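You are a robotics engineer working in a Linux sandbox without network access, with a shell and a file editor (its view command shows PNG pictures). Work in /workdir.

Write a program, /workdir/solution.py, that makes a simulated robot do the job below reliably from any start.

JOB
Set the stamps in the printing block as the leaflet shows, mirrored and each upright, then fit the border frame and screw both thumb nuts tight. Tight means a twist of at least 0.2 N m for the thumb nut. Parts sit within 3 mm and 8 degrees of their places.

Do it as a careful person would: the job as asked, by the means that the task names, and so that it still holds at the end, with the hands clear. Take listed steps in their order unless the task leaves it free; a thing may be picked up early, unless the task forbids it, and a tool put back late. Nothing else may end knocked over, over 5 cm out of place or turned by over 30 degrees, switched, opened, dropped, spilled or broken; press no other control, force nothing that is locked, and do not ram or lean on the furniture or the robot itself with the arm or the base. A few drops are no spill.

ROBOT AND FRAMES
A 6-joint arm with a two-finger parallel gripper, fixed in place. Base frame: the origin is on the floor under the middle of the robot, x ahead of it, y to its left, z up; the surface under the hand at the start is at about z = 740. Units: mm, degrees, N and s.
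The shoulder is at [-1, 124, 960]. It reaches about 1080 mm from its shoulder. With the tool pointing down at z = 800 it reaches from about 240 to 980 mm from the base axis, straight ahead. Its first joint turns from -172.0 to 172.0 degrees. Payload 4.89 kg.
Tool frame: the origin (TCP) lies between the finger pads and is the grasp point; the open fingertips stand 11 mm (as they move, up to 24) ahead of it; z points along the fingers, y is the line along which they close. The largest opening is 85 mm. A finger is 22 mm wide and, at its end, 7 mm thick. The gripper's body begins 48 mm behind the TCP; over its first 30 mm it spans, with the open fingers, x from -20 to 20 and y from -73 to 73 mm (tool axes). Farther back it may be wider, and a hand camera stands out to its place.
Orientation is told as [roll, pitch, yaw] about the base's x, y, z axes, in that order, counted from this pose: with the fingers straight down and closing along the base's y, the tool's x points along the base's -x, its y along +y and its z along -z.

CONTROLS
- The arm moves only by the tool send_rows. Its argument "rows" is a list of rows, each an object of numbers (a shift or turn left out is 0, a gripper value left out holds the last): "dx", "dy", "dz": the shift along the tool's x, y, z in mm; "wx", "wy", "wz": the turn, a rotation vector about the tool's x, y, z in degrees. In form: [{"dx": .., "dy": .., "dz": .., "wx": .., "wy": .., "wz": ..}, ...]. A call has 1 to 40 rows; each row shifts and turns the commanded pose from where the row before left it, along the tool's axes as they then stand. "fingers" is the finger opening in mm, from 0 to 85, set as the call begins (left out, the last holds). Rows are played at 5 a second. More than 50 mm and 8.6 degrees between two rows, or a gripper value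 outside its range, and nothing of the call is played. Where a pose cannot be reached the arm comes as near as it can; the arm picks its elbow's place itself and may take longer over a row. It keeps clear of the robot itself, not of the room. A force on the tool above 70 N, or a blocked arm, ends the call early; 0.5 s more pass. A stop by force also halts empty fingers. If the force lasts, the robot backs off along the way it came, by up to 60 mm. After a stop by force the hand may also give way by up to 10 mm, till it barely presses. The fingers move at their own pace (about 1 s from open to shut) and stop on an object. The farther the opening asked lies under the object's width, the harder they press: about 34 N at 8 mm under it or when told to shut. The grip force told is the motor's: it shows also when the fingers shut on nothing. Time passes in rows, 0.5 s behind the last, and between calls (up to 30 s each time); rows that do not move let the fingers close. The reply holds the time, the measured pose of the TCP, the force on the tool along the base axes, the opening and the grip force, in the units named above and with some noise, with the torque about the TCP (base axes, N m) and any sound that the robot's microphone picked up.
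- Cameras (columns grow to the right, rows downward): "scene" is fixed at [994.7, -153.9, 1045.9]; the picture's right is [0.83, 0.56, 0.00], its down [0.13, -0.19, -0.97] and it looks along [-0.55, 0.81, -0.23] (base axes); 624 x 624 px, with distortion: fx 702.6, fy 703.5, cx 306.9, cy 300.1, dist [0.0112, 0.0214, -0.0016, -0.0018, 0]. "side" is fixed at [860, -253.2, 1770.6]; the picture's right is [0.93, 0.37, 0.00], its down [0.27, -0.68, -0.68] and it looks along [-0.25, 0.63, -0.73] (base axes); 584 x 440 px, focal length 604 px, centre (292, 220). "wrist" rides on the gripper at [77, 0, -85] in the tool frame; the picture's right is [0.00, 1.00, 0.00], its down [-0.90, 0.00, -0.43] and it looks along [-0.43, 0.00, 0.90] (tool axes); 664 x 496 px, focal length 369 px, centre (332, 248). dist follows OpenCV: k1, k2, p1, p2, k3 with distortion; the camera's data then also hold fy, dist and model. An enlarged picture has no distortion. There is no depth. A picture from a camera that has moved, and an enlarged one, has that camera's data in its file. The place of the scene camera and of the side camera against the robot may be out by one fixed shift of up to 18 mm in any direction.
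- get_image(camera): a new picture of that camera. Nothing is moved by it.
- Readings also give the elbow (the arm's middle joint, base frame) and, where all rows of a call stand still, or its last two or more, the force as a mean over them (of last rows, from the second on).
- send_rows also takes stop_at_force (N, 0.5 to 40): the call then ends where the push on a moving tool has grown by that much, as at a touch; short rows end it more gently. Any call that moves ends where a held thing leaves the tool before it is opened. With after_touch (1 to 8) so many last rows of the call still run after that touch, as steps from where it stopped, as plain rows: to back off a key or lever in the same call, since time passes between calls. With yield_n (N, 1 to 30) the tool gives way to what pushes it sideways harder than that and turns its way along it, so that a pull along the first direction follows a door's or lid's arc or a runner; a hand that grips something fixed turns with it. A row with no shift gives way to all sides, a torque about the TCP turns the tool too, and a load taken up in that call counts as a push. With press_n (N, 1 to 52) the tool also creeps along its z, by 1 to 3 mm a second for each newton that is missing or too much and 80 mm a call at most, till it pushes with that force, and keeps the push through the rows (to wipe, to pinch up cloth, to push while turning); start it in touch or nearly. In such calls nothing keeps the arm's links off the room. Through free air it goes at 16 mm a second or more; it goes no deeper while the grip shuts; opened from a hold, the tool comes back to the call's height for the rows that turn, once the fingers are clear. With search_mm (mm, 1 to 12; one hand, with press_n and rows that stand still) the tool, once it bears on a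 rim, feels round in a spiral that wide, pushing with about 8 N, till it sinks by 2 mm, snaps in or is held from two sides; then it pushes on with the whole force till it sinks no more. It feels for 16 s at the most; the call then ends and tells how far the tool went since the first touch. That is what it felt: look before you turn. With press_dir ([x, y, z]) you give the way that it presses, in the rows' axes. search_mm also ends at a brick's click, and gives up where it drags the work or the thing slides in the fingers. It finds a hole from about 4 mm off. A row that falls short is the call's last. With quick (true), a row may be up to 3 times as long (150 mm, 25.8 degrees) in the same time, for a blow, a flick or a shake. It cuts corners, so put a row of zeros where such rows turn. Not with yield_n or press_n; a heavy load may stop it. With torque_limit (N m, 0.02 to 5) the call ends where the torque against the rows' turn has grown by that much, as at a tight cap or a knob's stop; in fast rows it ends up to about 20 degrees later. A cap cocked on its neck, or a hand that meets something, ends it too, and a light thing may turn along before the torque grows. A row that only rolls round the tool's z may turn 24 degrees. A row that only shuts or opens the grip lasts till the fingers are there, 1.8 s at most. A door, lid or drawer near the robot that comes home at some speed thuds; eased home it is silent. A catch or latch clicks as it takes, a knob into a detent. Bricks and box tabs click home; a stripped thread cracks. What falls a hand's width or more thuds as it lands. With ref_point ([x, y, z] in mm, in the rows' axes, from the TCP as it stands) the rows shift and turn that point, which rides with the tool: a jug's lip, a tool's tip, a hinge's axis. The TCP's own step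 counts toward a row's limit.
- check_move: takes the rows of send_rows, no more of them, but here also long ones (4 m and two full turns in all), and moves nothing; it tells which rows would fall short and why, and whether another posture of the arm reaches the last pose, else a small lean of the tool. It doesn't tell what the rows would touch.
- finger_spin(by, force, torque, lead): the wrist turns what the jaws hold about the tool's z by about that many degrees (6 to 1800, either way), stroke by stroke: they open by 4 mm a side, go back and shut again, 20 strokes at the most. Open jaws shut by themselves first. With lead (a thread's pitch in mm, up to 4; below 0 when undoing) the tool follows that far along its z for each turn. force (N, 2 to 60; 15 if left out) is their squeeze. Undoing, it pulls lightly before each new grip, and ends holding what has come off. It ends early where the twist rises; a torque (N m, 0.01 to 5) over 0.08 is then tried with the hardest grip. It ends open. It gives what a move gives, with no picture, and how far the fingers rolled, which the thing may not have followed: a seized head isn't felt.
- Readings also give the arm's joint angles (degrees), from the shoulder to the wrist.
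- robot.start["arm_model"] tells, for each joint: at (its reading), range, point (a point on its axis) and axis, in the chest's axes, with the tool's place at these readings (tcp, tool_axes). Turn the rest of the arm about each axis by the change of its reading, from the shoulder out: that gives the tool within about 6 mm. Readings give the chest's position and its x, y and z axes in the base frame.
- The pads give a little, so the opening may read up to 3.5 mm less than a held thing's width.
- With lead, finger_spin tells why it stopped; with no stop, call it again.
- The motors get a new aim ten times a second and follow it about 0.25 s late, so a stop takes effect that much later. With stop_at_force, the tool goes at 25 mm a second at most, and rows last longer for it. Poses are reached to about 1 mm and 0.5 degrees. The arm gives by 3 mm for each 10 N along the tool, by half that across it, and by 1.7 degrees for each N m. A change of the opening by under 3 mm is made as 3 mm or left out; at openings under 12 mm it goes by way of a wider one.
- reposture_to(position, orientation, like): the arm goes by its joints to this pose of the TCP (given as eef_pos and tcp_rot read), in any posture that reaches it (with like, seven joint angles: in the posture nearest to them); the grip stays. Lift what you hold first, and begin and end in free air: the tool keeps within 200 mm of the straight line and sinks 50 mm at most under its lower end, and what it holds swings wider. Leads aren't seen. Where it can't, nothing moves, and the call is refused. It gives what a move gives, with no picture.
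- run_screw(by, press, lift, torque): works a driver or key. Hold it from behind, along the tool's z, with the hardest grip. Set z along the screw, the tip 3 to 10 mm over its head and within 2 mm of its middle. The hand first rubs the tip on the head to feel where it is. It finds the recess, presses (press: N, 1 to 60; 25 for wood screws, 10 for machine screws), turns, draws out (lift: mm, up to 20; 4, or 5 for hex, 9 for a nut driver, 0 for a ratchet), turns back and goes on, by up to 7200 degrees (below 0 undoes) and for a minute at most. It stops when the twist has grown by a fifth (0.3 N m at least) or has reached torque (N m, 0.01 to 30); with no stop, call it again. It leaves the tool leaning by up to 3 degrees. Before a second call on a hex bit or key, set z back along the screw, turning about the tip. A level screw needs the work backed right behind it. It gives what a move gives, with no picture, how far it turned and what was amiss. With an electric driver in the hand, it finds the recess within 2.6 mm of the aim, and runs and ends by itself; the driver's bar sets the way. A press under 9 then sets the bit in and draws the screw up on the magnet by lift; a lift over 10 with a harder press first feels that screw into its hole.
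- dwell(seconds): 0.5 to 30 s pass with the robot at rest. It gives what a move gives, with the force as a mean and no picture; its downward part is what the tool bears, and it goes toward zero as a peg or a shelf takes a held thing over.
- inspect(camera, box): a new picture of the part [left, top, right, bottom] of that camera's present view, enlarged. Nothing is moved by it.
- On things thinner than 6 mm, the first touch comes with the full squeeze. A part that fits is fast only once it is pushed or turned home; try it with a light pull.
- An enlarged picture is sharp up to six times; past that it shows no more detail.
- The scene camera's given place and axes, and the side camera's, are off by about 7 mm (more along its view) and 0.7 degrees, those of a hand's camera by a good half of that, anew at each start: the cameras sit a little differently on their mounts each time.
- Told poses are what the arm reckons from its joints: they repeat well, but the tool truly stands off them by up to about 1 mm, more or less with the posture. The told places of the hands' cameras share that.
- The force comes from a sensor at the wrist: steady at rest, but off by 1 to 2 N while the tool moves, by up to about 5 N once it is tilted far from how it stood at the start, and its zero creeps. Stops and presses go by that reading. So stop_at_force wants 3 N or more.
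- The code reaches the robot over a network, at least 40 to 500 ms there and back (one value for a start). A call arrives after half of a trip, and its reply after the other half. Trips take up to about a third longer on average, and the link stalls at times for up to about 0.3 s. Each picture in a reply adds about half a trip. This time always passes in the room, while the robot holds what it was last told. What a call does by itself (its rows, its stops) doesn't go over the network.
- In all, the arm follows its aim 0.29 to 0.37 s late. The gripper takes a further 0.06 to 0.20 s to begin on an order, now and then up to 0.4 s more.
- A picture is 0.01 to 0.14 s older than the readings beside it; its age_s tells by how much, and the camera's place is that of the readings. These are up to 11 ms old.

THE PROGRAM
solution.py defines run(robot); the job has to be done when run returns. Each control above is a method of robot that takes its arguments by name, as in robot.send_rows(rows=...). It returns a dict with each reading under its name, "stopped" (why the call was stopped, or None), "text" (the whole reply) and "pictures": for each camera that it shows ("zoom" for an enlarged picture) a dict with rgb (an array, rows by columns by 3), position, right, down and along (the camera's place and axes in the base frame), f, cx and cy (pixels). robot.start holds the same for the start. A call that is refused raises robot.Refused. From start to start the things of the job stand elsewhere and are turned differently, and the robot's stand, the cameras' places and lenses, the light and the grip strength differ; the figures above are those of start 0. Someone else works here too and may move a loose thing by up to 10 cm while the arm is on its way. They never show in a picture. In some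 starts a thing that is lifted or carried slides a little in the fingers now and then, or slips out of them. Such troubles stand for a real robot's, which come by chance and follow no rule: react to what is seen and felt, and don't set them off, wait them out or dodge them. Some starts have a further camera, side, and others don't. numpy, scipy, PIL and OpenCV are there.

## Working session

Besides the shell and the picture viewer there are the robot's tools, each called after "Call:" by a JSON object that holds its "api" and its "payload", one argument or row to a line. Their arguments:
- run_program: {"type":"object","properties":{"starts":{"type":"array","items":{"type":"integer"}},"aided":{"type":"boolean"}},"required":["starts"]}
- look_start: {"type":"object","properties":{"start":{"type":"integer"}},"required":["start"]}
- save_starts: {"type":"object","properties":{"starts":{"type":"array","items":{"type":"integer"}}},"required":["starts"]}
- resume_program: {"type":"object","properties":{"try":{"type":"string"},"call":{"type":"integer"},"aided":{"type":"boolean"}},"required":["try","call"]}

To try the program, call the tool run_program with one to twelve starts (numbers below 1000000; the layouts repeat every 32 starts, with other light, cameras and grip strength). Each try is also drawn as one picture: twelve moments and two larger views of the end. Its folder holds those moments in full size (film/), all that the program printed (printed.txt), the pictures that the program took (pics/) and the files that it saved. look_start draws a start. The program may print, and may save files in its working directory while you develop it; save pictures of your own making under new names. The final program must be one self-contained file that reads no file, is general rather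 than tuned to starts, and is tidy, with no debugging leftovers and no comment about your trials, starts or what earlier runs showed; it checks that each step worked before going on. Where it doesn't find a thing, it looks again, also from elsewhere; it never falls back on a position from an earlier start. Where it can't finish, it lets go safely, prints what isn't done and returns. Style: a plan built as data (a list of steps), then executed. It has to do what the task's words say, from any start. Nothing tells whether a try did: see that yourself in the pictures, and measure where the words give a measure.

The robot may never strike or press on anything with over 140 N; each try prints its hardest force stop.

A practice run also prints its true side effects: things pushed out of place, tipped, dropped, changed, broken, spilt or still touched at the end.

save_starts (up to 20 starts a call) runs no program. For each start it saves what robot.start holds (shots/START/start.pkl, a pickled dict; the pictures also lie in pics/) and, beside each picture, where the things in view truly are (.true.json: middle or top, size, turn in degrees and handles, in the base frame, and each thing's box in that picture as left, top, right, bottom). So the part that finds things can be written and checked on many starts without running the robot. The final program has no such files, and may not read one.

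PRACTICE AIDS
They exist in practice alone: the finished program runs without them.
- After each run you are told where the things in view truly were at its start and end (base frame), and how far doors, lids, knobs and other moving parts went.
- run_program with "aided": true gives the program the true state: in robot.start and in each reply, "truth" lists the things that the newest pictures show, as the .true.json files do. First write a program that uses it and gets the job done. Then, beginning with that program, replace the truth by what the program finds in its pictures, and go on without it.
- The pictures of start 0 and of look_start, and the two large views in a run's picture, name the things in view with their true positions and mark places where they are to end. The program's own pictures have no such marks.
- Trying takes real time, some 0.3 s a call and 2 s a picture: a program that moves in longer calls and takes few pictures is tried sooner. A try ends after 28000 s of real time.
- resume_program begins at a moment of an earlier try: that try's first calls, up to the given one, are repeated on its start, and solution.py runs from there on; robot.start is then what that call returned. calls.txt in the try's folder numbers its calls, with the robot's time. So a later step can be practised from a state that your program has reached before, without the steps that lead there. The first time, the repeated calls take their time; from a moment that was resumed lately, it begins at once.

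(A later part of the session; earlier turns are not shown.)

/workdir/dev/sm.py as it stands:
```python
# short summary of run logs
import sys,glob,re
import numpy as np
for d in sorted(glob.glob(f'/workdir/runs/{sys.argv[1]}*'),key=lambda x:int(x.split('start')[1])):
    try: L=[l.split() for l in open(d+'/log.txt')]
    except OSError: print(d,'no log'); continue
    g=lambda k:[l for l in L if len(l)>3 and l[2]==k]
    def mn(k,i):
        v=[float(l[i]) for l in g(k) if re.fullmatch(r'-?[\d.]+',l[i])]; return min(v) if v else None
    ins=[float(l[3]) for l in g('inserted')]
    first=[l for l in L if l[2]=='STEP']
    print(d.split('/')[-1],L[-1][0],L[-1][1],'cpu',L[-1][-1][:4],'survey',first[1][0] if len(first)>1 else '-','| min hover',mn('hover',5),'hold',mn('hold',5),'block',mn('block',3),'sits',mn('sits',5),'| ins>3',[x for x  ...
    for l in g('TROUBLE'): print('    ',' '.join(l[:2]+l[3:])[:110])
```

Call:
{"api": "run_program", "payload": {
  "starts": [2,3,5,6,7,8,10,11,12,14,15,19],
  "aided": true
}}

```text
start 2: the program ran to its end; ended at 1707 s after 934 calls; force stops 0; side effects: none; picture: runs/019_start2/film.png
truly, at the start (base frame, mm): printing block middle [392.0, 466.0, 757.0], turned -39.0 degrees; letter y stamp middle [827.0, 409.0, 761.0], turned -139.0 degrees; letter o stamp middle [264.0, 712.0, 761.0], turned -93.0 degrees; letter u stamp middle [874.0, 388.0, 753.0], turned 120.0 degrees; flower stamp middle [259.0, 822.0, 749.0], turned 25.0 degrees; letter a stamp middle [476.0, 729.0, 761.0], turned -44.0 degrees; letter r stamp middle [723.0, 359.0, 761.0], turned 113.0 degrees; letter e stamp middle [762.0, 592.0, 761.0], turned -71.0 degrees; letter i stamp middle [812.0, 363.0, 761.0], turned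 -128.0 degrees; letter n stamp middle [733.0, 290.0, 761.0], turned 68.0 degrees; letter v stamp middle [425.0, 791.0, 761.0], turned 97.0 degrees; letter i stamp middle [224.0, 745.0, 761.0], turned -143.0 degrees; letter t stamp middle [198.0, 680.0, 749.0], turned 153.0 degrees; letter e stamp middle [337.0, 738.0, 761.0], turned -168.0 degrees; letter d stamp middle [864.0, 440.0, 761.0], turned -176.0 degrees; border frame middle [610.0, 565.0, 756.0], turned 151.0 degrees
truly, at the end (base frame, mm): printing block middle [391.0, 464.0, 757.0], turned -40.0 degrees; letter y stamp middle [454.0, 438.0, 765.0], turned -40.0 degrees; letter o stamp middle [437.0, 452.0, 765.0], turned -39.0 degrees; letter u stamp middle [420.0, 466.0, 765.0], turned -40.0 degrees; flower stamp middle [403.0, 480.0, 764.0], turned 51.0 degrees; letter a stamp middle [386.0, 494.0, 764.0], turned -39.0 degrees; letter r stamp middle [370.0, 507.0, 764.0], turned -42.0 degrees; letter e stamp middle [344.0, 476.0, 762.0], turned -39.0 degrees; letter i stamp middle [378.0, 448.0, 762.0], turned -39.0 degrees; letter n stamp middle [410.0, 421.0, 763.0], turned -39.0 degrees; letter v stamp middle [394.0, 435.0, 762.0], turned -39.0 degrees; letter i stamp middle [427.0, 407.0, 763.0], turned -40.0 degrees; letter t stamp middle [361.0, 463.0, 762.0], turned -39.0 degrees; letter e stamp middle [353.0, 521.0, 763.0], turned -40.0 degrees; letter d stamp middle [327.0, 490.0, 761.0], turned -40.0 degrees; border frame middle [389.0, 464.0, 768.0], turned 140.0 degrees
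All steps are done.

start 3: the program did not end by itself; ended at 94 s after 81 calls; force stops 0; side effects: none; picture: runs/019_start3/film.png
truly, at the start (base frame, mm): printing block middle [453.0, 394.0, 761.0], turned 154.0 degrees; letter y stamp middle [788.0, 367.0, 761.0], turned -53.0 degrees; letter o stamp middle [340.0, 651.0, 761.0], turned 132.0 degrees; letter u stamp middle [750.0, 378.0, 761.0], turned -50.0 degrees; flower stamp middle [217.0, 714.0, 749.0], turned -123.0 degrees; letter a stamp middle [430.0, 701.0, 761.0], turned 135.0 degrees; letter r stamp middle [694.0, 268.0, 761.0], turned 81.0 degrees; letter e stamp middle [735.0, 464.0, 761.0], turned -176.0 degrees; letter i stamp middle [650.0, 289.0, 761.0], turned 73.0 degrees; letter n stamp middle [800.0, 282.0, 761.0], turned 75.0 degrees; letter v stamp middle [246.0, 516.0, 753.0], turned -39.0 degrees; letter i stamp middle [283.0, 655.0, 761.0], turned 176.0 degrees; letter t stamp middle [366.0, 752.0, 761.0], turned -7.0 degrees; letter e stamp middle [290.0, 767.0, 749.0], turned -13.0 degrees; letter d stamp middle [725.0, 206.0, 761.0], turned 16.0 degrees; border frame middle [567.0, 525.0, 756.0], turned -45.0 degrees
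truly, at the end (base frame, mm): printing block middle [453.0, 394.0, 761.0], turned 154.0 degrees; letter y stamp middle [788.0, 367.0, 761.0], turned -53.0 degrees; letter o stamp middle [340.0, 651.0, 761.0], turned 132.0 degrees; letter u stamp middle [750.0, 378.0, 761.0], turned -50.0 degrees; flower stamp middle [217.0, 714.0, 749.0], turned -123.0 degrees; letter a stamp middle [430.0, 701.0, 761.0], turned 135.0 degrees; letter r stamp middle [694.0, 268.0, 761.0], turned 81.0 degrees; letter e stamp middle [735.0, 464.0, 761.0], turned -176.0 degrees; letter i stamp middle [650.0, 289.0, 761.0], turned 73.0 degrees; letter n stamp middle [800.0, 282.0, 761.0], turned 75.0 degrees; letter v stamp middle [246.0, 516.0, 753.0], turned -39.0 degrees; letter i stamp middle [283.0, 655.0, 761.0], turned 176.0 degrees; letter t stamp middle [366.0, 752.0, 761.0], turned -7.0 degrees; letter e stamp middle [290.0, 767.0, 749.0], turned -13.0 degrees; letter d stamp middle [725.0, 206.0, 761.0], turned 16.0 degrees; border frame middle [567.0, 525.0, 756.0], turned -45.0 degrees

start 5: the program did not end by itself; ended at 99 s after 81 calls; force stops 0; side effects: none; picture: runs/019_start5/film.png
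truly, at the start (base frame, mm): printing block middle [524.0, 341.0, 758.0], turned -145.0 degrees; letter y stamp middle [914.0, 338.0, 761.0], turned 5.0 degrees; letter o stamp middle [485.0, 791.0, 761.0], turned -126.0 degrees; letter u stamp middle [841.0, 308.0, 761.0], turned 168.0 degrees; flower stamp middle [375.0, 550.0, 761.0], turned 55.0 degrees; letter a stamp middle [548.0, 681.0, 761.0], turned -43.0 degrees; letter r stamp middle [735.0, 357.0, 761.0], turned 72.0 degrees; letter e stamp middle [802.0, 562.0, 761.0], turned 51.0 degrees; letter i stamp middle [776.0, 284.0, 761.0], turned 154.0 degrees; letter n stamp middle [904.0, 417.0, 761.0], turned -130.0 degrees; letter v stamp middle [418.0, 713.0, 761.0], turned 67.0 degrees; letter i stamp middle [499.0, 741.0, 761.0], turned -37.0 degrees; letter t stamp middle [305.0, 685.0, 761.0], turned -132.0 degrees; letter e stamp middle [336.0, 593.0, 761.0], turned 96.0 degrees; letter d stamp middle [839.0, 390.0, 761.0], turned 71.0 degrees; border frame middle [673.0, 560.0, 756.0], turned -45.0 degrees
truly, at the end (base frame, mm): printing block middle [524.0, 341.0, 758.0], turned -145.0 degrees; letter y stamp middle [914.0, 338.0, 761.0], turned 5.0 degrees; letter o stamp middle [485.0, 791.0, 761.0], turned -126.0 degrees; letter u stamp middle [841.0, 308.0, 761.0], turned 168.0 degrees; flower stamp middle [375.0, 550.0, 761.0], turned 55.0 degrees; letter a stamp middle [548.0, 681.0, 761.0], turned -43.0 degrees; letter r stamp middle [735.0, 357.0, 761.0], turned 72.0 degrees; letter e stamp middle [802.0, 562.0, 761.0], turned 51.0 degrees; letter i stamp middle [776.0, 284.0, 761.0], turned 154.0 degrees; letter n stamp middle [904.0, 417.0, 761.0], turned -130.0 degrees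; letter v stamp middle [418.0, 713.0, 761.0], turned 67.0 degrees; letter i stamp middle [499.0, 741.0, 761.0], turned -37.0 degrees; letter t stamp middle [305.0, 685.0, 761.0], turned -132.0 degrees; letter e stamp middle [336.0, 593.0, 761.0], turned 96.0 degrees; letter d stamp middle [839.0, 390.0, 761.0], turned 71.0 degrees; border frame middle [673.0, 560.0, 756.0], turned -45.0 degrees

start 6: the program ran to its end; ended at 1221 s after 805 calls; force stops 0; side effects: none; picture: runs/019_start6/film.png
truly, at the start (base frame, mm): printing block middle [355.0, 525.0, 761.0], turned -45.0 degrees; letter y stamp middle [672.0, 353.0, 761.0], turned 134.0 degrees; letter o stamp middle [217.0, 834.0, 761.0], turned -135.0 degrees; letter u stamp middle [629.0, 307.0, 761.0], turned -28.0 degrees; flower stamp middle [159.0, 601.0, 753.0], turned -171.0 degrees; letter a stamp middle [361.0, 651.0, 761.0], turned -4.0 degrees; letter r stamp middle [566.0, 314.0, 761.0], turned 101.0 degrees; letter e stamp middle [551.0, 544.0, 761.0], turned -121.0 degrees; letter i stamp middle [487.0, 421.0, 761.0], turned -18.0 degrees; letter n stamp middle [588.0, 278.0, 761.0], turned -166.0 degrees; letter v stamp middle [103.0, 658.0, 749.0], turned 22.0 degrees; letter i stamp middle [250.0, 852.0, 761.0], turned 85.0 degrees; letter t stamp middle [177.0, 815.0, 761.0], turned 91.0 degrees; letter e stamp middle [240.0, 813.0, 761.0], turned 44.0 degrees; letter d stamp middle [527.0, 343.0, 761.0], turned 143.0 degrees; border frame middle [422.0, 730.0, 756.0], turned -40.0 degrees
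truly, at the end (base frame, mm): printing block middle [355.0, 525.0, 761.0], turned -45.0 degrees; letter y stamp middle [415.0, 492.0, 767.0], turned -45.0 degrees; letter o stamp middle [399.0, 508.0, 767.0], turned -45.0 degrees; letter u stamp middle [384.0, 523.0, 767.0], turned -45.0 degrees; flower stamp middle [369.0, 539.0, 767.0], turned -135.0 degrees; letter a stamp middle [354.0, 554.0, 767.0], turned -45.0 degrees; letter r stamp middle [339.0, 569.0, 767.0], turned -45.0 degrees; letter e stamp middle [323.0, 585.0, 767.0], turned -45.0 degrees; letter i stamp middle [487.0, 421.0, 761.0], turned -19.0 degrees; letter n stamp middle [588.0, 278.0, 761.0], turned -166.0 degrees; letter v stamp middle [103.0, 658.0, 749.0], turned 22.0 degrees; letter i stamp middle [341.0, 511.0, 767.0], turned 135.0 degrees; letter t stamp middle [325.0, 525.0, 767.0], turned -45.0 degrees; letter e stamp middle [310.0, 541.0, 767.0], turned -45.0 degrees; letter d stamp middle [294.0, 557.0, 767.0], turned -45.0 degrees; border frame middle [422.0, 730.0, 756.0], turned -40.0 degrees
set the stamp E in row 2, pocket 2: the stamp doesn't go into its place
set the stamp V in row 2, pocket 5: no stamp for this step is to be seen
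set the stamp V in row 2, pocket 5: no stamp for this step is to be seen
set the stamp V in row 2, pocket 5: no stamp for this step is to be seen
set the stamp V in row 2, pocket 5: no stamp for this step is to be seen
Not done: set the stamp V in row 2, pocket 5; set the stamp N in row 2, pocket 6; set the stamp I in row 2, pocket 7; check the stamps; fit the border frame; screw the left thumb nut tight; screw the right thumb nut tight; check the finished block

start 7: the program did not end by itself; ended at 86 s after 81 calls; force stops 0; side effects: none; picture: runs/019_start7/film.png
truly, at the start (base frame, mm): printing block middle [461.0, 419.0, 761.0], turned -45.0 degrees; letter y stamp middle [748.0, 187.0, 749.0], turned -175.0 degrees; letter o stamp middle [316.0, 788.0, 753.0], turned -50.0 degrees; letter u stamp middle [478.0, 282.0, 753.0], turned -114.0 degrees; flower stamp middle [361.0, 706.0, 761.0], turned 76.0 degrees; letter a stamp middle [421.0, 632.0, 761.0], turned -116.0 degrees; letter r stamp middle [760.0, 312.0, 761.0], turned 170.0 degrees; letter e stamp middle [702.0, 517.0, 761.0], turned 21.0 degrees; letter i stamp middle [624.0, 264.0, 761.0], turned 27.0 degrees; letter n stamp middle [805.0, 347.0, 761.0], turned 29.0 degrees; letter v stamp middle [299.0, 499.0, 761.0], turned 6.0 degrees; letter i stamp middle [196.0, 600.0, 761.0], turned -132.0 degrees; letter t stamp middle [301.0, 704.0, 761.0], turned -44.0 degrees; letter e stamp middle [232.0, 569.0, 761.0], turned -46.0 degrees; letter d stamp middle [674.0, 196.0, 761.0], turned -149.0 degrees; border frame middle [589.0, 507.0, 756.0], turned 138.0 degrees
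truly, at the end (base frame, mm): printing block middle [461.0, 419.0, 761.0], turned -45.0 degrees; letter y stamp middle [748.0, 187.0, 749.0], turned -175.0 degrees; letter o stamp middle [316.0, 788.0, 753.0], turned -50.0 degrees; letter u stamp middle [478.0, 282.0, 753.0], turned -114.0 degrees; flower stamp middle [361.0, 706.0, 761.0], turned 76.0 degrees; letter a stamp middle [421.0, 632.0, 761.0], turned -116.0 degrees; letter r stamp middle [760.0, 312.0, 761.0], turned 170.0 degrees; letter e stamp middle [702.0, 517.0, 761.0], turned 21.0 degrees; letter i stamp middle [624.0, 264.0, 761.0], turned 27.0 degrees; letter n stamp middle [805.0, 347.0, 761.0], turned 29.0 degrees; letter v stamp middle [299.0, 499.0, 761.0], turned 6.0 degrees; letter i stamp middle [196.0, 600.0, 761.0], turned -132.0 degrees; letter t stamp middle [301.0, 704.0, 761.0], turned -44.0 degrees; letter e stamp middle [232.0, 569.0, 761.0], turned -46.0 degrees; letter d stamp middle [674.0, 196.0, 761.0], turned -149.0 degrees; border frame middle [589.0, 507.0, 756.0], turned 138.0 degrees

start 8: the program ran to its end; ended at 2002 s after 977 calls; force stops 0; side effects: none; picture: runs/019_start8/film.png
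truly, at the start (base frame, mm): printing block middle [532.0, 489.0, 761.0], turned -45.0 degrees; letter y stamp middle [837.0, 470.0, 761.0], turned 163.0 degrees; letter o stamp middle [283.0, 606.0, 749.0], turned 137.0 degrees; letter u stamp middle [785.0, 420.0, 761.0], turned 118.0 degrees; flower stamp middle [396.0, 690.0, 761.0], turned -89.0 degrees; letter a stamp middle [532.0, 719.0, 761.0], turned -120.0 degrees; letter r stamp middle [811.0, 252.0, 753.0], turned -144.0 degrees; letter e stamp middle [780.0, 569.0, 761.0], turned 44.0 degrees; letter i stamp middle [868.0, 390.0, 761.0], turned -58.0 degrees; letter n stamp middle [764.0, 257.0, 761.0], turned 160.0 degrees; letter v stamp middle [350.0, 585.0, 761.0], turned 17.0 degrees; letter i stamp middle [424.0, 869.0, 761.0], turned 99.0 degrees; letter t stamp middle [419.0, 658.0, 761.0], turned -171.0 degrees; letter e stamp middle [293.0, 694.0, 761.0], turned 9.0 degrees; letter d stamp middle [788.0, 285.0, 761.0], turned -86.0 degrees; border frame middle [638.0, 595.0, 756.0], turned -45.0 degrees
truly, at the end (base frame, mm): printing block middle [532.0, 489.0, 761.0], turned -45.0 degrees; letter y stamp middle [591.0, 457.0, 767.0], turned -45.0 degrees; letter o stamp middle [576.0, 472.0, 767.0], turned -45.0 degrees; letter u stamp middle [561.0, 488.0, 767.0], turned -45.0 degrees; flower stamp middle [546.0, 503.0, 767.0], turned -45.0 degrees; letter a stamp middle [531.0, 519.0, 767.0], turned -45.0 degrees; letter r stamp middle [515.0, 534.0, 767.0], turned -45.0 degrees; letter e stamp middle [487.0, 505.0, 767.0], turned -45.0 degrees; letter i stamp middle [517.0, 475.0, 767.0], turned -45.0 degrees; letter n stamp middle [548.0, 445.0, 767.0], turned -45.0 degrees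; letter v stamp middle [532.0, 460.0, 767.0], turned -45.0 degrees; letter i stamp middle [563.0, 428.0, 767.0], turned 135.0 degrees; letter t stamp middle [502.0, 490.0, 767.0], turned -45.0 degrees; letter e stamp middle [500.0, 549.0, 767.0], turned -45.0 degrees; letter d stamp middle [472.0, 521.0, 767.0], turned -45.0 degrees; border frame middle [531.0, 489.0, 771.0], turned 135.0 degrees
set the stamp U in row 1, pocket 5: the fingers didn't close properly on the stamp
All steps are done.

start 10: the program ran to its end; ended at 5493 s after 2272 calls; force stops 0; side effects: none; picture: runs/019_start10/film.png
truly, at the start (base frame, mm): printing block middle [478.0, 383.0, 759.0], turned 48.0 degrees; letter y stamp middle [824.0, 363.0, 761.0], turned 33.0 degrees; letter o stamp middle [297.0, 583.0, 761.0], turned 63.0 degrees; letter u stamp middle [794.0, 308.0, 753.0], turned 152.0 degrees; flower stamp middle [351.0, 816.0, 761.0], turned 69.0 degrees; letter a stamp middle [504.0, 767.0, 761.0], turned -97.0 degrees; letter r stamp middle [652.0, 342.0, 761.0], turned 94.0 degrees; letter e stamp middle [691.0, 482.0, 761.0], turned -102.0 degrees; letter i stamp middle [736.0, 305.0, 761.0], turned 134.0 degrees; letter n stamp middle [707.0, 385.0, 761.0], turned -59.0 degrees; letter v stamp middle [428.0, 790.0, 761.0], turned 7.0 degrees; letter i stamp middle [323.0, 609.0, 761.0], turned 91.0 degrees; letter t stamp middle [264.0, 637.0, 761.0], turned 80.0 degrees; letter e stamp middle [218.0, 649.0, 761.0], turned -173.0 degrees; letter d stamp middle [691.0, 325.0, 761.0], turned 33.0 degrees; border frame middle [567.0, 595.0, 756.0], turned -45.0 degrees
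truly, at the end (base frame, mm): printing block middle [477.0, 383.0, 759.0], turned 48.0 degrees; letter y stamp middle [506.0, 444.0, 766.0], turned 48.0 degrees; letter o stamp middle [492.0, 428.0, 766.0], turned -132.0 degrees; letter u stamp middle [477.0, 412.0, 765.0], turned 48.0 degrees; flower stamp middle [462.0, 396.0, 765.0], turned -132.0 degrees; letter a stamp middle [448.0, 380.0, 764.0], turned 48.0 degrees; letter r stamp middle [434.0, 364.0, 764.0], turned 48.0 degrees; letter e stamp middle [419.0, 348.0, 764.0], turned 48.0 degrees; letter i stamp middle [536.0, 417.0, 766.0], turned -132.0 degrees; letter n stamp middle [522.0, 401.0, 766.0], turned 48.0 degrees; letter v stamp middle [507.0, 385.0, 765.0], turned 48.0 degrees; letter i stamp middle [492.0, 369.0, 765.0], turned -132.0 degrees; letter t stamp middle [478.0, 353.0, 764.0], turned 48.0 degrees; letter e stamp middle [464.0, 337.0, 764.0], turned 48.0 degrees; letter d stamp middle [449.0, 320.0, 764.0], turned 48.0 degrees; border frame middle [477.0, 382.0, 769.0], turned 48.0 degrees
screw the right thumb nut tight: the nut can't be brought into a fit grasp
screw the right thumb nut tight: the nut can't be brought into a fit grasp
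screw the right thumb nut tight: the nut slipped out of the fingers
screw the right thumb nut tight: the nut slipped out of the fingers
Not done: screw the right thumb nut tight; check the finished block

start 11: the program ran to its end; ended at 2099 s after 1089 calls; force stops 0; side effects: none; picture: runs/019_start11/film.png
truly, at the start (base frame, mm): printing block middle [466.0, 498.0, 758.0], turned 126.0 degrees; letter y stamp middle [884.0, 436.0, 761.0], turned -94.0 degrees; letter o stamp middle [358.0, 916.0, 749.0], turned -48.0 degrees; letter u stamp middle [833.0, 463.0, 761.0], turned -37.0 degrees; flower stamp middle [318.0, 752.0, 761.0], turned -178.0 degrees; letter a stamp middle [485.0, 795.0, 761.0], turned -94.0 degrees; letter r stamp middle [655.0, 415.0, 761.0], turned -35.0 degrees; letter e stamp middle [790.0, 568.0, 761.0], turned 147.0 degrees; letter i stamp middle [691.0, 491.0, 761.0], turned 170.0 degrees; letter n stamp middle [796.0, 351.0, 761.0], turned -114.0 degrees; letter v stamp middle [373.0, 728.0, 761.0], turned 34.0 degrees; letter i stamp middle [428.0, 737.0, 761.0], turned -177.0 degrees; letter t stamp middle [433.0, 900.0, 761.0], turned -41.0 degrees; letter e stamp middle [287.0, 668.0, 749.0], turned 95.0 degrees; letter d stamp middle [670.0, 463.0, 761.0], turned -38.0 degrees; border frame middle [638.0, 666.0, 756.0], turned -45.0 degrees
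truly, at the end (base frame, mm): printing block middle [464.0, 496.0, 758.0], turned 127.0 degrees; letter y stamp middle [409.0, 535.0, 762.0], turned 127.0 degrees; letter o stamp middle [421.0, 519.0, 762.0], turned 127.0 degrees; letter u stamp middle [435.0, 501.0, 762.0], turned 127.0 degrees; flower stamp middle [448.0, 484.0, 762.0], turned 36.0 degrees; letter a stamp middle [461.0, 467.0, 762.0], turned 127.0 degrees; letter r stamp middle [473.0, 449.0, 762.0], turned 126.0 degrees; letter e stamp middle [486.0, 432.0, 762.0], turned 126.0 degrees; letter i stamp middle [479.0, 507.0, 765.0], turned -53.0 degrees; letter n stamp middle [454.0, 543.0, 766.0], turned 127.0 degrees; letter v stamp middle [467.0, 526.0, 766.0], turned 127.0 degrees; letter i stamp middle [441.0, 560.0, 766.0], turned 126.0 degrees; letter t stamp middle [492.0, 490.0, 765.0], turned 127.0 degrees; letter e stamp middle [505.0, 473.0, 765.0], turned 127.0 degrees; letter d stamp middle [518.0, 455.0, 765.0], turned 127.0 degrees; border frame middle [463.0, 496.0, 768.0], turned 127.0 degrees
set the stamp E in row 1, pocket 1: the fingers didn't close properly on the stamp
set the stamp V in row 2, pocket 5: the hand stopped on its way (stopped in row 15: the held thing left the tool; the commanded pose is now the measured one)
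All steps are done.

start 12: the program did not end by itself; ended at 99 s after 80 calls; force stops 0; side effects: none; picture: runs/019_start12/film.png
truly, at the start (base frame, mm): printing block middle [427.0, 407.0, 758.0], turned 54.0 degrees; letter y stamp middle [815.0, 426.0, 761.0], turned 73.0 degrees; letter o stamp middle [397.0, 715.0, 761.0], turned 135.0 degrees; letter u stamp middle [769.0, 328.0, 761.0], turned -4.0 degrees; flower stamp middle [384.0, 807.0, 761.0], turned -176.0 degrees; letter a stamp middle [517.0, 723.0, 761.0], turned -23.0 degrees; letter r stamp middle [757.0, 266.0, 761.0], turned -111.0 degrees; letter e stamp middle [695.0, 605.0, 761.0], turned 32.0 degrees; letter i stamp middle [837.0, 325.0, 761.0], turned -48.0 degrees; letter n stamp middle [698.0, 262.0, 761.0], turned 37.0 degrees; letter v stamp middle [350.0, 682.0, 761.0], turned 14.0 degrees; letter i stamp middle [313.0, 600.0, 761.0], turned 133.0 degrees; letter t stamp middle [308.0, 747.0, 761.0], turned 42.0 degrees; letter e stamp middle [332.0, 805.0, 753.0], turned 174.0 degrees; letter d stamp middle [568.0, 315.0, 761.0], turned -16.0 degrees; border frame middle [602.0, 560.0, 756.0], turned -45.0 degrees
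truly, at the end (base frame, mm): printing block middle [427.0, 407.0, 758.0], turned 54.0 degrees; letter y stamp middle [815.0, 426.0, 761.0], turned 73.0 degrees; letter o stamp middle [397.0, 715.0, 761.0], turned 135.0 degrees; letter u stamp middle [769.0, 328.0, 761.0], turned -4.0 degrees; flower stamp middle [384.0, 807.0, 761.0], turned -176.0 degrees; letter a stamp middle [517.0, 723.0, 761.0], turned -23.0 degrees; letter r stamp middle [757.0, 266.0, 761.0], turned -111.0 degrees; letter e stamp middle [695.0, 605.0, 761.0], turned 32.0 degrees; letter i stamp middle [837.0, 325.0, 761.0], turned -48.0 degrees; letter n stamp middle [698.0, 262.0, 761.0], turned 37.0 degrees; letter v stamp middle [350.0, 682.0, 761.0], turned 14.0 degrees; letter i stamp middle [313.0, 600.0, 761.0], turned 133.0 degrees; letter t stamp middle [308.0, 747.0, 761.0], turned 42.0 degrees; letter e stamp middle [332.0, 805.0, 753.0], turned 174.0 degrees; letter d stamp middle [568.0, 315.0, 761.0], turned -16.0 degrees; border frame middle [602.0, 560.0, 756.0], turned -45.0 degrees

start 14: the program ran to its end; ended at 2563 s after 1389 calls; force stops 0; side effects: none; picture: runs/019_start14/film.png
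truly, at the start (base frame, mm): printing block middle [388.0, 449.0, 761.0], turned 148.0 degrees; letter y stamp middle [655.0, 434.0, 761.0], turned -10.0 degrees; letter o stamp middle [317.0, 848.0, 761.0], turned -48.0 degrees; letter u stamp middle [619.0, 238.0, 761.0], turned -163.0 degrees; flower stamp middle [196.0, 818.0, 749.0], turned 109.0 degrees; letter a stamp middle [357.0, 708.0, 761.0], turned -124.0 degrees; letter r stamp middle [760.0, 401.0, 761.0], turned -77.0 degrees; letter e stamp middle [662.0, 533.0, 761.0], turned -65.0 degrees; letter i stamp middle [717.0, 431.0, 761.0], turned -28.0 degrees; letter n stamp middle [701.0, 269.0, 749.0], turned 66.0 degrees; letter v stamp middle [244.0, 749.0, 761.0], turned -106.0 degrees; letter i stamp middle [329.0, 798.0, 761.0], turned -154.0 degrees; letter t stamp middle [264.0, 812.0, 761.0], turned -157.0 degrees; letter e stamp middle [289.0, 776.0, 761.0], turned 124.0 degrees; letter d stamp middle [742.0, 309.0, 749.0], turned 4.0 degrees; border frame middle [496.0, 595.0, 756.0], turned -45.0 degrees
truly, at the end (base frame, mm): printing block middle [388.0, 449.0, 761.0], turned 148.0 degrees; letter y stamp middle [322.0, 466.0, 767.0], turned 148.0 degrees; letter o stamp middle [341.0, 454.0, 767.0], turned -32.0 degrees; letter u stamp middle [359.0, 443.0, 767.0], turned 148.0 degrees; flower stamp middle [377.0, 432.0, 767.0], turned 148.0 degrees; letter a stamp middle [396.0, 421.0, 767.0], turned 148.0 degrees; letter r stamp middle [414.0, 409.0, 767.0], turned 147.0 degrees; letter e stamp middle [433.0, 397.0, 767.0], turned 148.0 degrees; letter i stamp middle [398.0, 466.0, 767.0], turned 148.0 degrees; letter n stamp middle [362.0, 488.0, 767.0], turned 148.0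 degrees; letter v stamp middle [380.0, 477.0, 767.0], turned 148.0 degrees; letter i stamp middle [343.0, 500.0, 767.0], turned 148.0 degrees; letter t stamp middle [417.0, 454.0, 767.0], turned 148.0 degrees; letter e stamp middle [435.0, 442.0, 767.0], turned 148.0 degrees; letter d stamp middle [453.0, 431.0, 767.0], turned 148.0 degrees; border frame middle [388.0, 448.0, 771.0], turned -32.0 degrees
set the stamp D in row 2, pocket 1: the stamp doesn't lie in the fingers as it should
set the stamp D in row 2, pocket 1: the hand stopped on its way (stopped in row 15: the held thing left the tool; the commanded pose is now the measured one)
screw the right thumb nut tight: the fingers didn't close properly on the nut
screw the right thumb nut tight: the fingers didn't close properly on the nut
screw the right thumb nut tight: the fingers didn't close properly on the nut
All steps are done.

start 15: the program ran to its end; ended at 1553 s after 872 calls; force stops 0; side effects: none; picture: runs/019_start15/film.png
truly, at the start (base frame, mm): printing block middle [323.0, 522.0, 759.0], turned -177.0 degrees; letter y stamp middle [748.0, 456.0, 761.0], turned 156.0 degrees; letter o stamp middle [183.0, 846.0, 761.0], turned 130.0 degrees; letter u stamp middle [653.0, 311.0, 753.0], turned 31.0 degrees; flower stamp middle [80.0, 763.0, 753.0], turned -4.0 degrees; letter a stamp middle [392.0, 845.0, 761.0], turned 6.0 degrees; letter r stamp middle [672.0, 483.0, 761.0], turned 28.0 degrees; letter e stamp middle [597.0, 675.0, 761.0], turned 134.0 degrees; letter i stamp middle [509.0, 446.0, 761.0], turned 98.0 degrees; letter n stamp middle [718.0, 530.0, 761.0], turned -174.0 degrees; letter v stamp middle [259.0, 747.0, 761.0], turned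 77.0 degrees; letter i stamp middle [161.0, 728.0, 761.0], turned -16.0 degrees; letter t stamp middle [167.0, 781.0, 761.0], turned 8.0 degrees; letter e stamp middle [320.0, 817.0, 761.0], turned 96.0 degrees; letter d stamp middle [551.0, 436.0, 761.0], turned -49.0 degrees; border frame middle [496.0, 666.0, 756.0], turned -45.0 degrees
truly, at the end (base frame, mm): printing block middle [322.0, 521.0, 759.0], turned -177.0 degrees; letter y stamp middle [258.0, 497.0, 762.0], turned -177.0 degrees; letter o stamp middle [279.0, 499.0, 762.0], turned 3.0 degrees; letter u stamp middle [301.0, 499.0, 763.0], turned -177.0 degrees; flower stamp middle [322.0, 501.0, 764.0], turned -87.0 degrees; letter a stamp middle [344.0, 501.0, 765.0], turned -177.0 degrees; letter r stamp middle [366.0, 503.0, 765.0], turned -177.0 degrees; letter e stamp middle [364.0, 543.0, 766.0], turned -177.0 degrees; letter i stamp middle [256.0, 537.0, 763.0], turned 3.0 degrees; letter n stamp middle [277.0, 538.0, 764.0], turned -177.0 degrees; letter v stamp middle [299.0, 539.0, 764.0], turned -177.0 degrees; letter i stamp middle [321.0, 540.0, 765.0], turned -178.0 degrees; letter t stamp middle [342.0, 541.0, 766.0], turned -177.0 degrees; letter e stamp middle [388.0, 503.0, 766.0], turned -177.0 degrees; letter d stamp middle [385.0, 543.0, 767.0], turned -178.0 degrees; border frame middle [321.0, 519.0, 769.0], turned -177.0 degrees
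screw the right thumb nut tight: the nut slipped out of the fingers
All steps are done.

start 19: the program ran to its end; ended at 1824 s after 940 calls; force stops 0; side effects: none; picture: runs/019_start19/film.png
truly, at the start (base frame, mm): printing block middle [365.0, 568.0, 758.0], turned -158.0 degrees; letter y stamp middle [809.0, 454.0, 749.0], turned -128.0 degrees; letter o stamp middle [424.0, 924.0, 761.0], turned 117.0 degrees; letter u stamp middle [578.0, 513.0, 761.0], turned 24.0 degrees; flower stamp middle [213.0, 788.0, 761.0], turned -71.0 degrees; letter a stamp middle [395.0, 834.0, 761.0], turned -129.0 degrees; letter r stamp middle [545.0, 555.0, 761.0], turned 88.0 degrees; letter e stamp middle [728.0, 603.0, 761.0], turned -9.0 degrees; letter i stamp middle [521.0, 513.0, 761.0], turned -21.0 degrees; letter n stamp middle [666.0, 427.0, 761.0], turned 44.0 degrees; letter v stamp middle [267.0, 906.0, 761.0], turned 144.0 degrees; letter i stamp middle [315.0, 812.0, 761.0], turned 71.0 degrees; letter t stamp middle [238.0, 835.0, 761.0], turned 3.0 degrees; letter e stamp middle [366.0, 971.0, 761.0], turned -159.0 degrees; letter d stamp middle [793.0, 554.0, 761.0], turned -124.0 degrees; border frame middle [567.0, 737.0, 756.0], turned -45.0 degrees
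truly, at the end (base frame, mm): printing block middle [364.0, 567.0, 758.0], turned -158.0 degrees; letter y stamp middle [311.0, 525.0, 761.0], turned -158.0 degrees; letter o stamp middle [331.0, 532.0, 762.0], turned -158.0 degrees; letter u stamp middle [352.0, 541.0, 763.0], turned -158.0 degrees; flower stamp middle [371.0, 548.0, 763.0], turned -158.0 degrees; letter a stamp middle [391.0, 557.0, 764.0], turned -158.0 degrees; letter r stamp middle [412.0, 564.0, 765.0], turned -159.0 degrees; letter e stamp middle [431.0, 573.0, 765.0], turned -158.0 degrees; letter i stamp middle [356.0, 585.0, 764.0], turned -158.0 degrees; letter n stamp middle [316.0, 570.0, 762.0], turned -158.0 degrees; letter v stamp middle [336.0, 578.0, 763.0], turned -158.0 degrees; letter i stamp middle [296.0, 562.0, 761.0], turned 22.0 degrees; letter t stamp middle [376.0, 594.0, 764.0], turned -158.0 degrees; letter e stamp middle [396.0, 602.0, 765.0], turned -158.0 degrees; letter d stamp middle [417.0, 610.0, 766.0], turned -158.0 degrees; border frame middle [364.0, 568.0, 768.0], turned 22.0 degrees
All steps are done.
```

```bash
cd /workdir; python3 dev/sm.py 019 | cut -c1-260; for s in 3 5 7 12; do cat runs/019_start$s/printed.txt; tail -2 runs/019_start$s/log.txt | cut -c1-200; tail -1 runs/019_start$s/calls.txt; done; free -m; nproc
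```

```text
019_start2 1706s #934 cpu 54.2 survey 146s | min hover 0.82 hold 0.66 block 0.58 sits 0.7 | ins>3 [6.81, 5.54] met 0 shifts 6 notcaught 0 spin ['890', '900', '890', '900']
019_start3 93s #81 cpu ] survey - | min hover None hold None block 0.86 sits None | ins>3 [] met 0 shifts 0 notcaught 0 spin []
019_start5 99s #81 cpu ] survey - | min hover None hold None block 0.88 sits None | ins>3 [] met 0 shifts 0 notcaught 0 spin []
019_start6 1221s #805 cpu 71.2 survey 140s | min hover 0.95 hold 0.87 block 0.73 sits 0.87 | ins>3 [7.0, 8.0, 7.4, 9.0, 9.2, 8.9, 8.5] met 0 shifts 1 notcaught 0 spin []
     757s #466 the stamp doesn't go into its place
     1026s #636 no stamp for this step is to be seen
     1092s #694 no stamp for this step is to be seen
     1158s #752 no stamp for this step is to be seen
     1216s #804 no stamp for this step is to be seen
019_start7 86s #81 cpu ] survey - | min hover None hold None block 0.88 sits None | ins>3 [] met 0 shifts 0 notcaught 0 spin []
019_start8 2002s #977 cpu 63.1 survey 168s | min hover 0.83 hold 0.88 block 0.7 sits 0.0 | ins>3 [7.7, 7.4] met 0 shifts 5 notcaught 0 spin ['890', '900', '890', '900']
     522s #304 the fingers didn't close properly on the stamp
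019_start10 5493s #2272 cpu 1964 survey 116s | min hover 0.72 hold 0.83 block 0.73 sits 0.78 | ins>3 [6.6, 6.7] met 0 shifts 60 notcaught 0 spin ['890', '900']
     2574s #1159 the nut can't be brought into a fit grasp
     4009s #1684 the nut can't be brought into a fit grasp
     5374s #2199 the nut slipped out of the fingers
     5487s #2269 the nut slipped out of the fingers
019_start11 2098s #1089 cpu 81.3 survey 159s | min hover 0.86 hold 0.85 block 0.65 sits 0.76 | ins>3 [9.8, 7.04, 8.93, 8.33] met 0 shifts 8 notcaught 1 spin ['890', '900', '890', '900']
     195s #122 the fingers didn't close properly on the stamp
     1240s #734 the hand stopped on its way (stopped in row 15: the held thing left the tool; the commanded pose is
019_start12 98s #80 cpu ] survey - | min hover None hold None block 0.89 sits None | ins>3 [] met 0 shifts 0 notcaught 0 spin []
019_start14 2563s #1389 cpu 351. survey 165s | min hover 0.64 hold 0.34 block 0.59 sits 0.0 | ins>3 [7.3, 7.49] met 0 shifts 14 notcaught 0 spin ['890', '900', '890', '900']
     679s #407 the stamp doesn't lie in the fingers as it should
     852s #515 the hand stopped on its way (stopped in row 15: the held thing left the tool; the commanded pose is 
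     1856s #1035 the fingers didn't close properly on the nut
     1968s #1108 the fingers didn't close properly on the nut
     2091s #1181 the fingers didn't close properly on the nut
019_start15 1553s #872 cpu 61.6 survey 89s | min hover 0.88 hold 0.89 block 0.61 sits 0.84 | ins>3 [7.7, 6.7] met 0 shifts 3 notcaught 0 spin ['890', '900', '890', '900']
     1196s #710 the nut slipped out of the fingers
019_start19 1824s #940 cpu 54.3 survey 146s | min hover 0.82 hold 0.76 block 0.67 sits 0.74 | ins>3 [5.69, 7.1, 8.18, 6.79, 7.59] met 0 shifts 6 notcaught 0 spin ['890', '900', '890', '900']
93s #81 block 0.86 [-0.1  0.1  0.2  0.  -0.   0. ]
93s #81 frame 0.77 [567.7 524.8 748.9   0.1   0.4 135. ]
81 93.5 s inspect
99s #81 block 0.88 [ 0.1 -0.  -0.1 -0.1  0.1 -0. ]
99s #81 frame 0.95 [672.6 560.6 748.7  -0.1  -0.1 135. ]
81 99.3 s inspect
86s #81 block 0.88 [ 0.2  0.2  0.1 -0.1 -0.   0. ]
86s #81 frame 0.90 [589.1 506.2 748.8  -0.2   0.  138. ]
81 85.7 s inspect
98s #80 block 0.89 [-0.  -0.2  0.1 -0.1 -0.   0. ]
98s #80 frame 0.89 [602.3 559.6 748.8   0.1  -0.1 135. ]
80 98.4 s inspect
               total        used        free      shared  buff/cache   available
Mem:            3984         353        3544          13         318        3630
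Swap:              0           0           0
2
```

```bash
cd /workdir; grep -hE "spin|twist|started" runs/019_start2/log.txt | cut -c1-220; for s in 8 10 11 14 15 19; do echo $s $(grep -h twist runs/019_start$s/log.txt | awk '{printf "%s@%d%s ",$4,$5,($NF=="None"?"":"*")}'); done
```

```text
1238s #805 started 260.00 None [2.7, -2.2, -2.3] 26.70
1306s #811 spin None 890.00 40.90 [0.01, 0.07, -0.04] 148.95
1372s #816 spin None 900.00 40.90 [-0.15, 0.07, -0.04] 149.49
1399s #827 twist 0.00 49.87 26.70 [-0.1, -0.4, 0.4] None
1417s #834 twist 0.02 49.96 26.40 [1.6, 4.5, -0.2] None
1433s #838 twist 0.15 39.23 26.10 [-0.4, -0.1, 0.1] stopped in row 33: the torque grew by the amount asked; the commanded pose is now the measured one
1441s #842 twist 0.03 9.81 26.10 [-0.7, 0.1, 0.9] stopped in row 9: the torque grew by the amount asked; the commanded pose is now the measured one
1508s #886 started 299.25 None [0.1, -0.2, -3.3] 26.10
1578s #894 spin None 890.00 39.10 [-0.05, 0.05, -0.03] 149.82
1642s #897 spin None 900.00 39.10 [-0.02, 0.04, -0.02] 150.22
1665s #909 twist 0.03 50.01 26.70 [2.8, 1.5, -0.2] None
1680s #913 twist 0.00 35.00 26.10 [0.9, 0.6, 0.8] stopped in row 29: the torque grew by the amount asked; the commanded pose is now the measured one
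1688s #917 twist 0.06 6.35 26.10 [0.5, 0.2, 0.0] stopped in row 7: the torque grew by the amount asked; the commanded pose is now the measured one
8 0.03@50 0.05@49 0.19@49 0.01@11* 0.02@11* 0.02@49 0.02@29* 0.10@49 0.01@1* 0.01@1*
10 0.04@49 0.03@43* 0.03@13*
11 0.03@49 0.21@49 0.10@16* 0.05@17* 0.01@50 0.04@49 0.03@45* 0.04@16*
14 0.02@49 0.05@41* 0.02@13* 0.04@50 0.05@50 0.17@49 0.06@8* 0.02@8*
15 0.03@50 0.07@23* 0.10@1* 0.01@49 0.02@37* 0.14@1*
19 0.04@49 0.15@17* 0.17@9* 0.03@49 0.05@37* 0.16@8*
```

```bash
cd /workdir; grep -A400 "STEP screw the right" runs/019_start10/log.txt | cut -c1-170 | head -48;
```

```text
1208s #676 STEP screw the right thumb nut tight
1216s #682 study nut None -> None 0.87 [746.7 223.9 750.4] 179.98 0.30
1216s #682 shift nut None 122.51 tilt 50.02 40.00 to [718.5 206.8 753.2] 90.00 open 38.40
1252s #684 hover nut None 0.72 [-0.4 -0.9  0. ] 0.31
1264s #690 grip 26.00 26.30 [-1.0, -0.7, 0.8] [-0.3 -0.3 -0.8  0.1  0.  -0.1]
1272s #694 hold nut None 0.83 [ 1.2  0.1 -0.4] [-0.   0.  -0.1] 26.00
1279s #697 lowered [-0.1  0.2  1.5] [0.1, 0.2, 0.6] stopped in row 7: the force on the tool changed by as much as was asked; the commanded pose now lies on the row's line
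1293s #706 study nut None -> None 0.88 [719.1 205.2 753.3] 89.98 1.76
1293s #706 shift nut None 75.00 tilt 0.02 0.00 to [718.5 206.8 753.2] 90.00 open 38.40
1328s #708 hover nut None 0.86 [-0.   0.8  0. ] 0.22
1340s #714 grip 26.00 26.70 [0.6, -0.3, 0.6] [-0.3  0.1  0.2 -0.1  0.2 -0. ]
1345s #718 hold nut None 0.94 [ 0.   0.1 -0.7] [0.  0.6 0.1] 26.00
1352s #721 lowered [ 0.4 -0.3  1.1] [0.8, 0.0, 0.2] stopped in row 9: the force on the tool changed by as much as was asked; the commanded pose now lies on the row's line
1364s #730 study nut None -> None 0.88 [719.  205.7 753.4] 89.98 1.23
1364s #730 shift nut None 75.00 tilt 0.02 0.00 to [718.5 206.8 753.2] 90.00 open 38.40
1395s #732 hover nut None 0.87 [-0.2  0.5  0. ] 0.15
1409s #740 grip 26.00 27.10 [0.1, 0.0, 0.7] [ 0.1  0.2  0.1 -0.1 -0.3 -0.1]
1414s #744 hold nut None 0.94 [ 0.1  0.2 -0.6] [0.  0.3 0. ] 26.00
1421s #747 lowered [-0.2 -0.   1.2] [0.6, -0.2, 0.5] stopped in row 9: the force on the tool changed by as much as was asked; the commanded pose now lies on the row's lin
1433s #756 study nut None -> None 0.88 [718.3 206.2 753.4] 89.99 0.69
1433s #756 shift nut None 75.01 tilt 0.01 0.00 to [718.5 206.8 753.2] 90.00 open 38.40
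1464s #758 hover nut None 0.86 [-0.2  0.7  0. ] 0.29
1473s #762 grip 26.00 27.00 [0.1, 0.1, 0.7] [ 0.3 -0.3  0.2 -0.1 -0.1  0.2]
1478s #766 hold nut None 0.94 [ 0.1 -0.3 -0.5] [-0.   0.3  0. ] 26.00
1485s #769 lowered [-0.6  0.6  1. ] [0.1, 0.4, 0.7] stopped in row 8: the force on the tool changed by as much as was asked; the commanded pose now lies on the row's line
1497s #778 study nut None -> None 0.88 [718.  206.3 753.4] 89.98 0.72
1497s #778 shift nut None 75.01 tilt 0.02 0.00 to [718.5 206.8 753.2] 90.00 open 38.40
1527s #780 hover nut None 0.85 [-0.1  0.4  0.1] 0.11
1538s #785 grip 26.00 26.60 [0.3, 0.4, 0.5] [-0.3  0.3 -0.2  0.2 -0.3  0.1]
1543s #789 hold nut None 0.94 [ 0.1  0.2 -0.7] [0.  0.4 0. ] 26.00
1550s #792 lowered [ 0.5 -0.   1. ] [0.1, -0.1, 0.4] stopped in row 9: the force on the tool changed by as much as was asked; the commanded pose now lies on the row's lin
1562s #801 study nut None -> None 0.89 [718.9 206.2 753.4] 89.98 0.76
1562s #801 shift nut None 75.01 tilt 0.02 0.00 to [718.5 206.8 753.2] 90.00 open 38.40
1595s #803 hover nut None 0.88 [-0.  -0.7  0. ] 0.18
1607s #810 grip 26.00 26.90 [0.1, 0.2, 0.4] [ 0.5  0.1 -0.1  0.2  0.  -0.1]
1612s #814 hold nut None 0.94 [ 0.2  0.1 -0.3] [-0.   0.3 -0.1] 26.00
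1619s #817 lowered [ 0. -0.  1.] [0.4, 0.2, 0.7] stopped in row 8: the force on the tool changed by as much as was asked; the commanded pose now lies on the row's line, a
1633s #826 study nut None -> None 0.86 [718.1 206.1 753.5] 89.99 0.82
1633s #826 shift nut None 75.01 tilt 0.01 0.00 to [718.5 206.8 753.2] 90.00 open 38.40
1668s #828 hover nut None 0.86 [0.1 0.6 0. ] 0.23
1680s #834 grip 26.00 26.60 [0.2, 0.1, 0.3] [-0.  -0.2 -0.5 -0.1 -0.3 -0.4]
1684s #838 hold nut None 0.94 [ 0.2 -0.  -0.9] [-0.   0.5 -0.1] 26.00
1692s #841 lowered [ 0.2 -0.   0.9] [0.3, -0.4, 0.8] stopped in row 8: the force on the tool changed by as much as was asked; the commanded pose now lies on the row's lin
1704s #850 study nut None -> None 0.88 [718.6 206.2 753.4] 89.98 0.63
1704s #850 shift nut None 75.00 tilt 0.02 0.00 to [718.5 206.8 753.2] 90.00 open 38.40
1734s #852 hover nut None 0.86 [-0.1  0.4  0.1] 0.18
1744s #857 grip 26.00 27.00 [0.4, 0.1, 0.5] [-0.2 -0.2  0.2 -0.  -0.  -0.1]
1749s #861 hold nut None 0.94 [ 0.  -0.1 -0.5] [0.  0.4 0.3] 26.00
```

```bash
cd /workdir; f(){ grep -B$2 -E "TROUBLE" runs/019_start$1/log.txt | grep -vE "sits|block|settled|^--" | cut -c1-150; }; echo 10; f 10 5 | tail -12; echo 15; f 15 8; echo 14; f 14 5; echo 8; f 8 3; echo 11; f 11 3 | head -4
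```

```text
10
5309s #2178 lowered [-0.6  0.7  1.1] [0.7, -0.9, 0.0] stopped in row 8: the force on the tool changed by as much as was asked; the commanded pose now 
5321s #2187 study nut None -> None 0.88 [717.8 206.6 753.4] 89.99 0.70
5321s #2187 shift nut None 75.01 tilt 0.01 0.00 to [718.5 206.8 753.2] 90.00 open 38.40
5357s #2189 hover nut None 0.89 [ 0.3 -0.6  0. ] 0.28
5371s #2197 grip 26.00 26.70 [1.3, 0.0, 0.5] [ 0.1  0.1 -0.9  0.1 -0.1  0. ]
5374s #2199 TROUBLE the nut slipped out of the fingers
5429s #2253 STEP screw the right thumb nut tight
5468s #2259 study nut None -> None 0.87 [716.7 213.5 752.4] 57.39 0.33
5468s #2259 shift nut None 6.35 tilt 7.39 50.00 to [718.5 206.8 749.2] 0.00 open 38.40
5472s #2261 hover nut None 0.90 [ 0.  -0.2  0.1] 0.05
5484s #2267 grip 26.40 26.60 [0.6, -0.5, 0.0] [-0.1 -0.1 -0.5 -0.1  0.2 -0. ]
5487s #2269 TROUBLE the nut slipped out of the fingers
15
1158s #683 twist 0.10 1.04 26.50 [-0.3, 0.4, 0.5] stopped in row 3: the torque grew by the amount asked; the commanded pose is now the measured one
1168s #692 STEP screw the right thumb nut tight
1176s #698 study nut None -> None 0.87 [272.4 921.9 757.4] 0.03 0.19
1176s #698 shift nut None 2.15 tilt 10.02 10.00 to [238.5 738.3 757.2] 0.00 open 38.40
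1180s #700 hover nut None 0.88 [-0.   0.3  0.1] 0.23
1193s #708 grip 26.90 42.30 [-0.4, 0.9, 1.5] [-0.2  0.1 -0.3  0.1  0.2 -0.3]
1196s #710 TROUBLE the nut slipped out of the fingers
14
656s #394 study stamp D -> D 1.01 [741.8 309.8 749.5] 90.25 0.28
656s #394 shift stamp D 56.97 tilt 0.25 0.00 to [697.6 347.3 757. ] 90.00 open 28.00
660s #396 hover stamp D 0.92 [0.1 1.3 0. ] 0.04
673s #403 grip 18.00 22.10 [-0.3, 0.1, 0.2] [ 0.3 -0.2 -0.3 -0.   0.  -0.4]
679s #407 hold stamp D 0.34 [4.6 0.  6.5] [ 0.1 -3.1 -0.1] 18.00
679s #407 TROUBLE the stamp doesn't lie in the fingers as it should
813s #492 lowered [ 0.9  0.4 -5.4] [0.2, -0.4, 0.2] None
825s #501 study stamp D -> D 0.82 [699.6 350.9 756.4] 94.60 4.16
825s #501 shift stamp D 24.61 tilt 54.60 40.00 to [697.6 347.3 760. ] 0.00 open 28.00
829s #503 hover stamp D 0.89 [-0.2 -0.2  0. ] 0.53
845s #512 grip 18.00 22.20 [1.0, -1.3, -2.0] [ 0.3  0.8  0.   0.2  0.2 -0.1]
852s #515 TROUBLE the hand stopped on its way (stopped in row 15: the held thing left the tool; the commanded pose is now the measured one)
1797s #1019 STEP screw the right thumb nut tight
1806s #1025 study nut None -> None 0.87 [183.1 534.8 750.3] 179.96 0.12
1806s #1025 shift nut None 122.64 tilt 49.97 40.00 to [187.6 537.3 753.3] 90.00 open 38.40
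1839s #1027 hover nut None 0.86 [0.2 0.8 0.1] 0.63
1851s #1033 grip 23.20 21.30 [-0.4, 3.9, 2.2] [ 0.2  0.1 -1.8  0.1  0.   0. ]
1856s #1035 TROUBLE the fingers didn't close properly on the nut
1916s #1093 STEP screw the right thumb nut tight
1923s #1099 study nut None -> None 0.90 [183.3 521.9 750.3] 179.98 0.25
1923s #1099 shift nut None 112.91 tilt 50.00 40.00 to [187.6 527.3 753.3] 90.00 open 38.40
1953s #1101 hover nut None 0.78 [-0.2 -0.6  0. ] 0.65
1963s #1106 grip 0.00 12.10 [0.4, -1.2, -0.4] [ 0.7  0.3 -1.1  0.   0.1  0.2]
1968s #1108 TROUBLE the fingers didn't close properly on the nut
2032s #1166 STEP screw the right thumb nut tight
2039s #1172 study nut None -> None 0.90 [194.5 531.2 750.3] 179.99 0.14
2039s #1172 shift nut None 123.28 tilt 49.99 40.00 to [197.6 537.3 753.2] 90.00 open 38.40
2076s #1174 hover nut None 0.78 [-0.1 -0.4  0. ] 0.36
2086s #1179 grip 23.20 21.80 [0.3, -2.6, 1.7] [ 1.6 -0.  -1.7  0.2 -0.1  0.2]
2091s #1181 TROUBLE the fingers didn't close properly on the nut
8
495s #293 study stamp U -> U 1.05 [784.6 420.9 760.2] 0.10 0.20
503s #295 hover stamp U 0.98 [ 0.1 -0.7  0. ] 0.07
517s #302 grip 0.00 21.90 [-0.5, 0.7, 0.1] [ 0.1 -0.4  0.3 -0.  -0.   0.3]
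522s #304 TROUBLE the fingers didn't close properly on the stamp
11
167s #110 shift stamp E 8.13 tilt 10.02 10.00 to [614.2 512.1 760. ] 0.00 open 28.00
178s #113 hover stamp E 0.99 [-0.2  0.4  0. ] 0.08
191s #120 grip 0.00 21.10 [0.3, -0.4, -0.3] [ 0.1 -0.1  0.2 -0.1 -0.2  0.1]
195s #122 TROUBLE the fingers didn't close properly on the stamp
```

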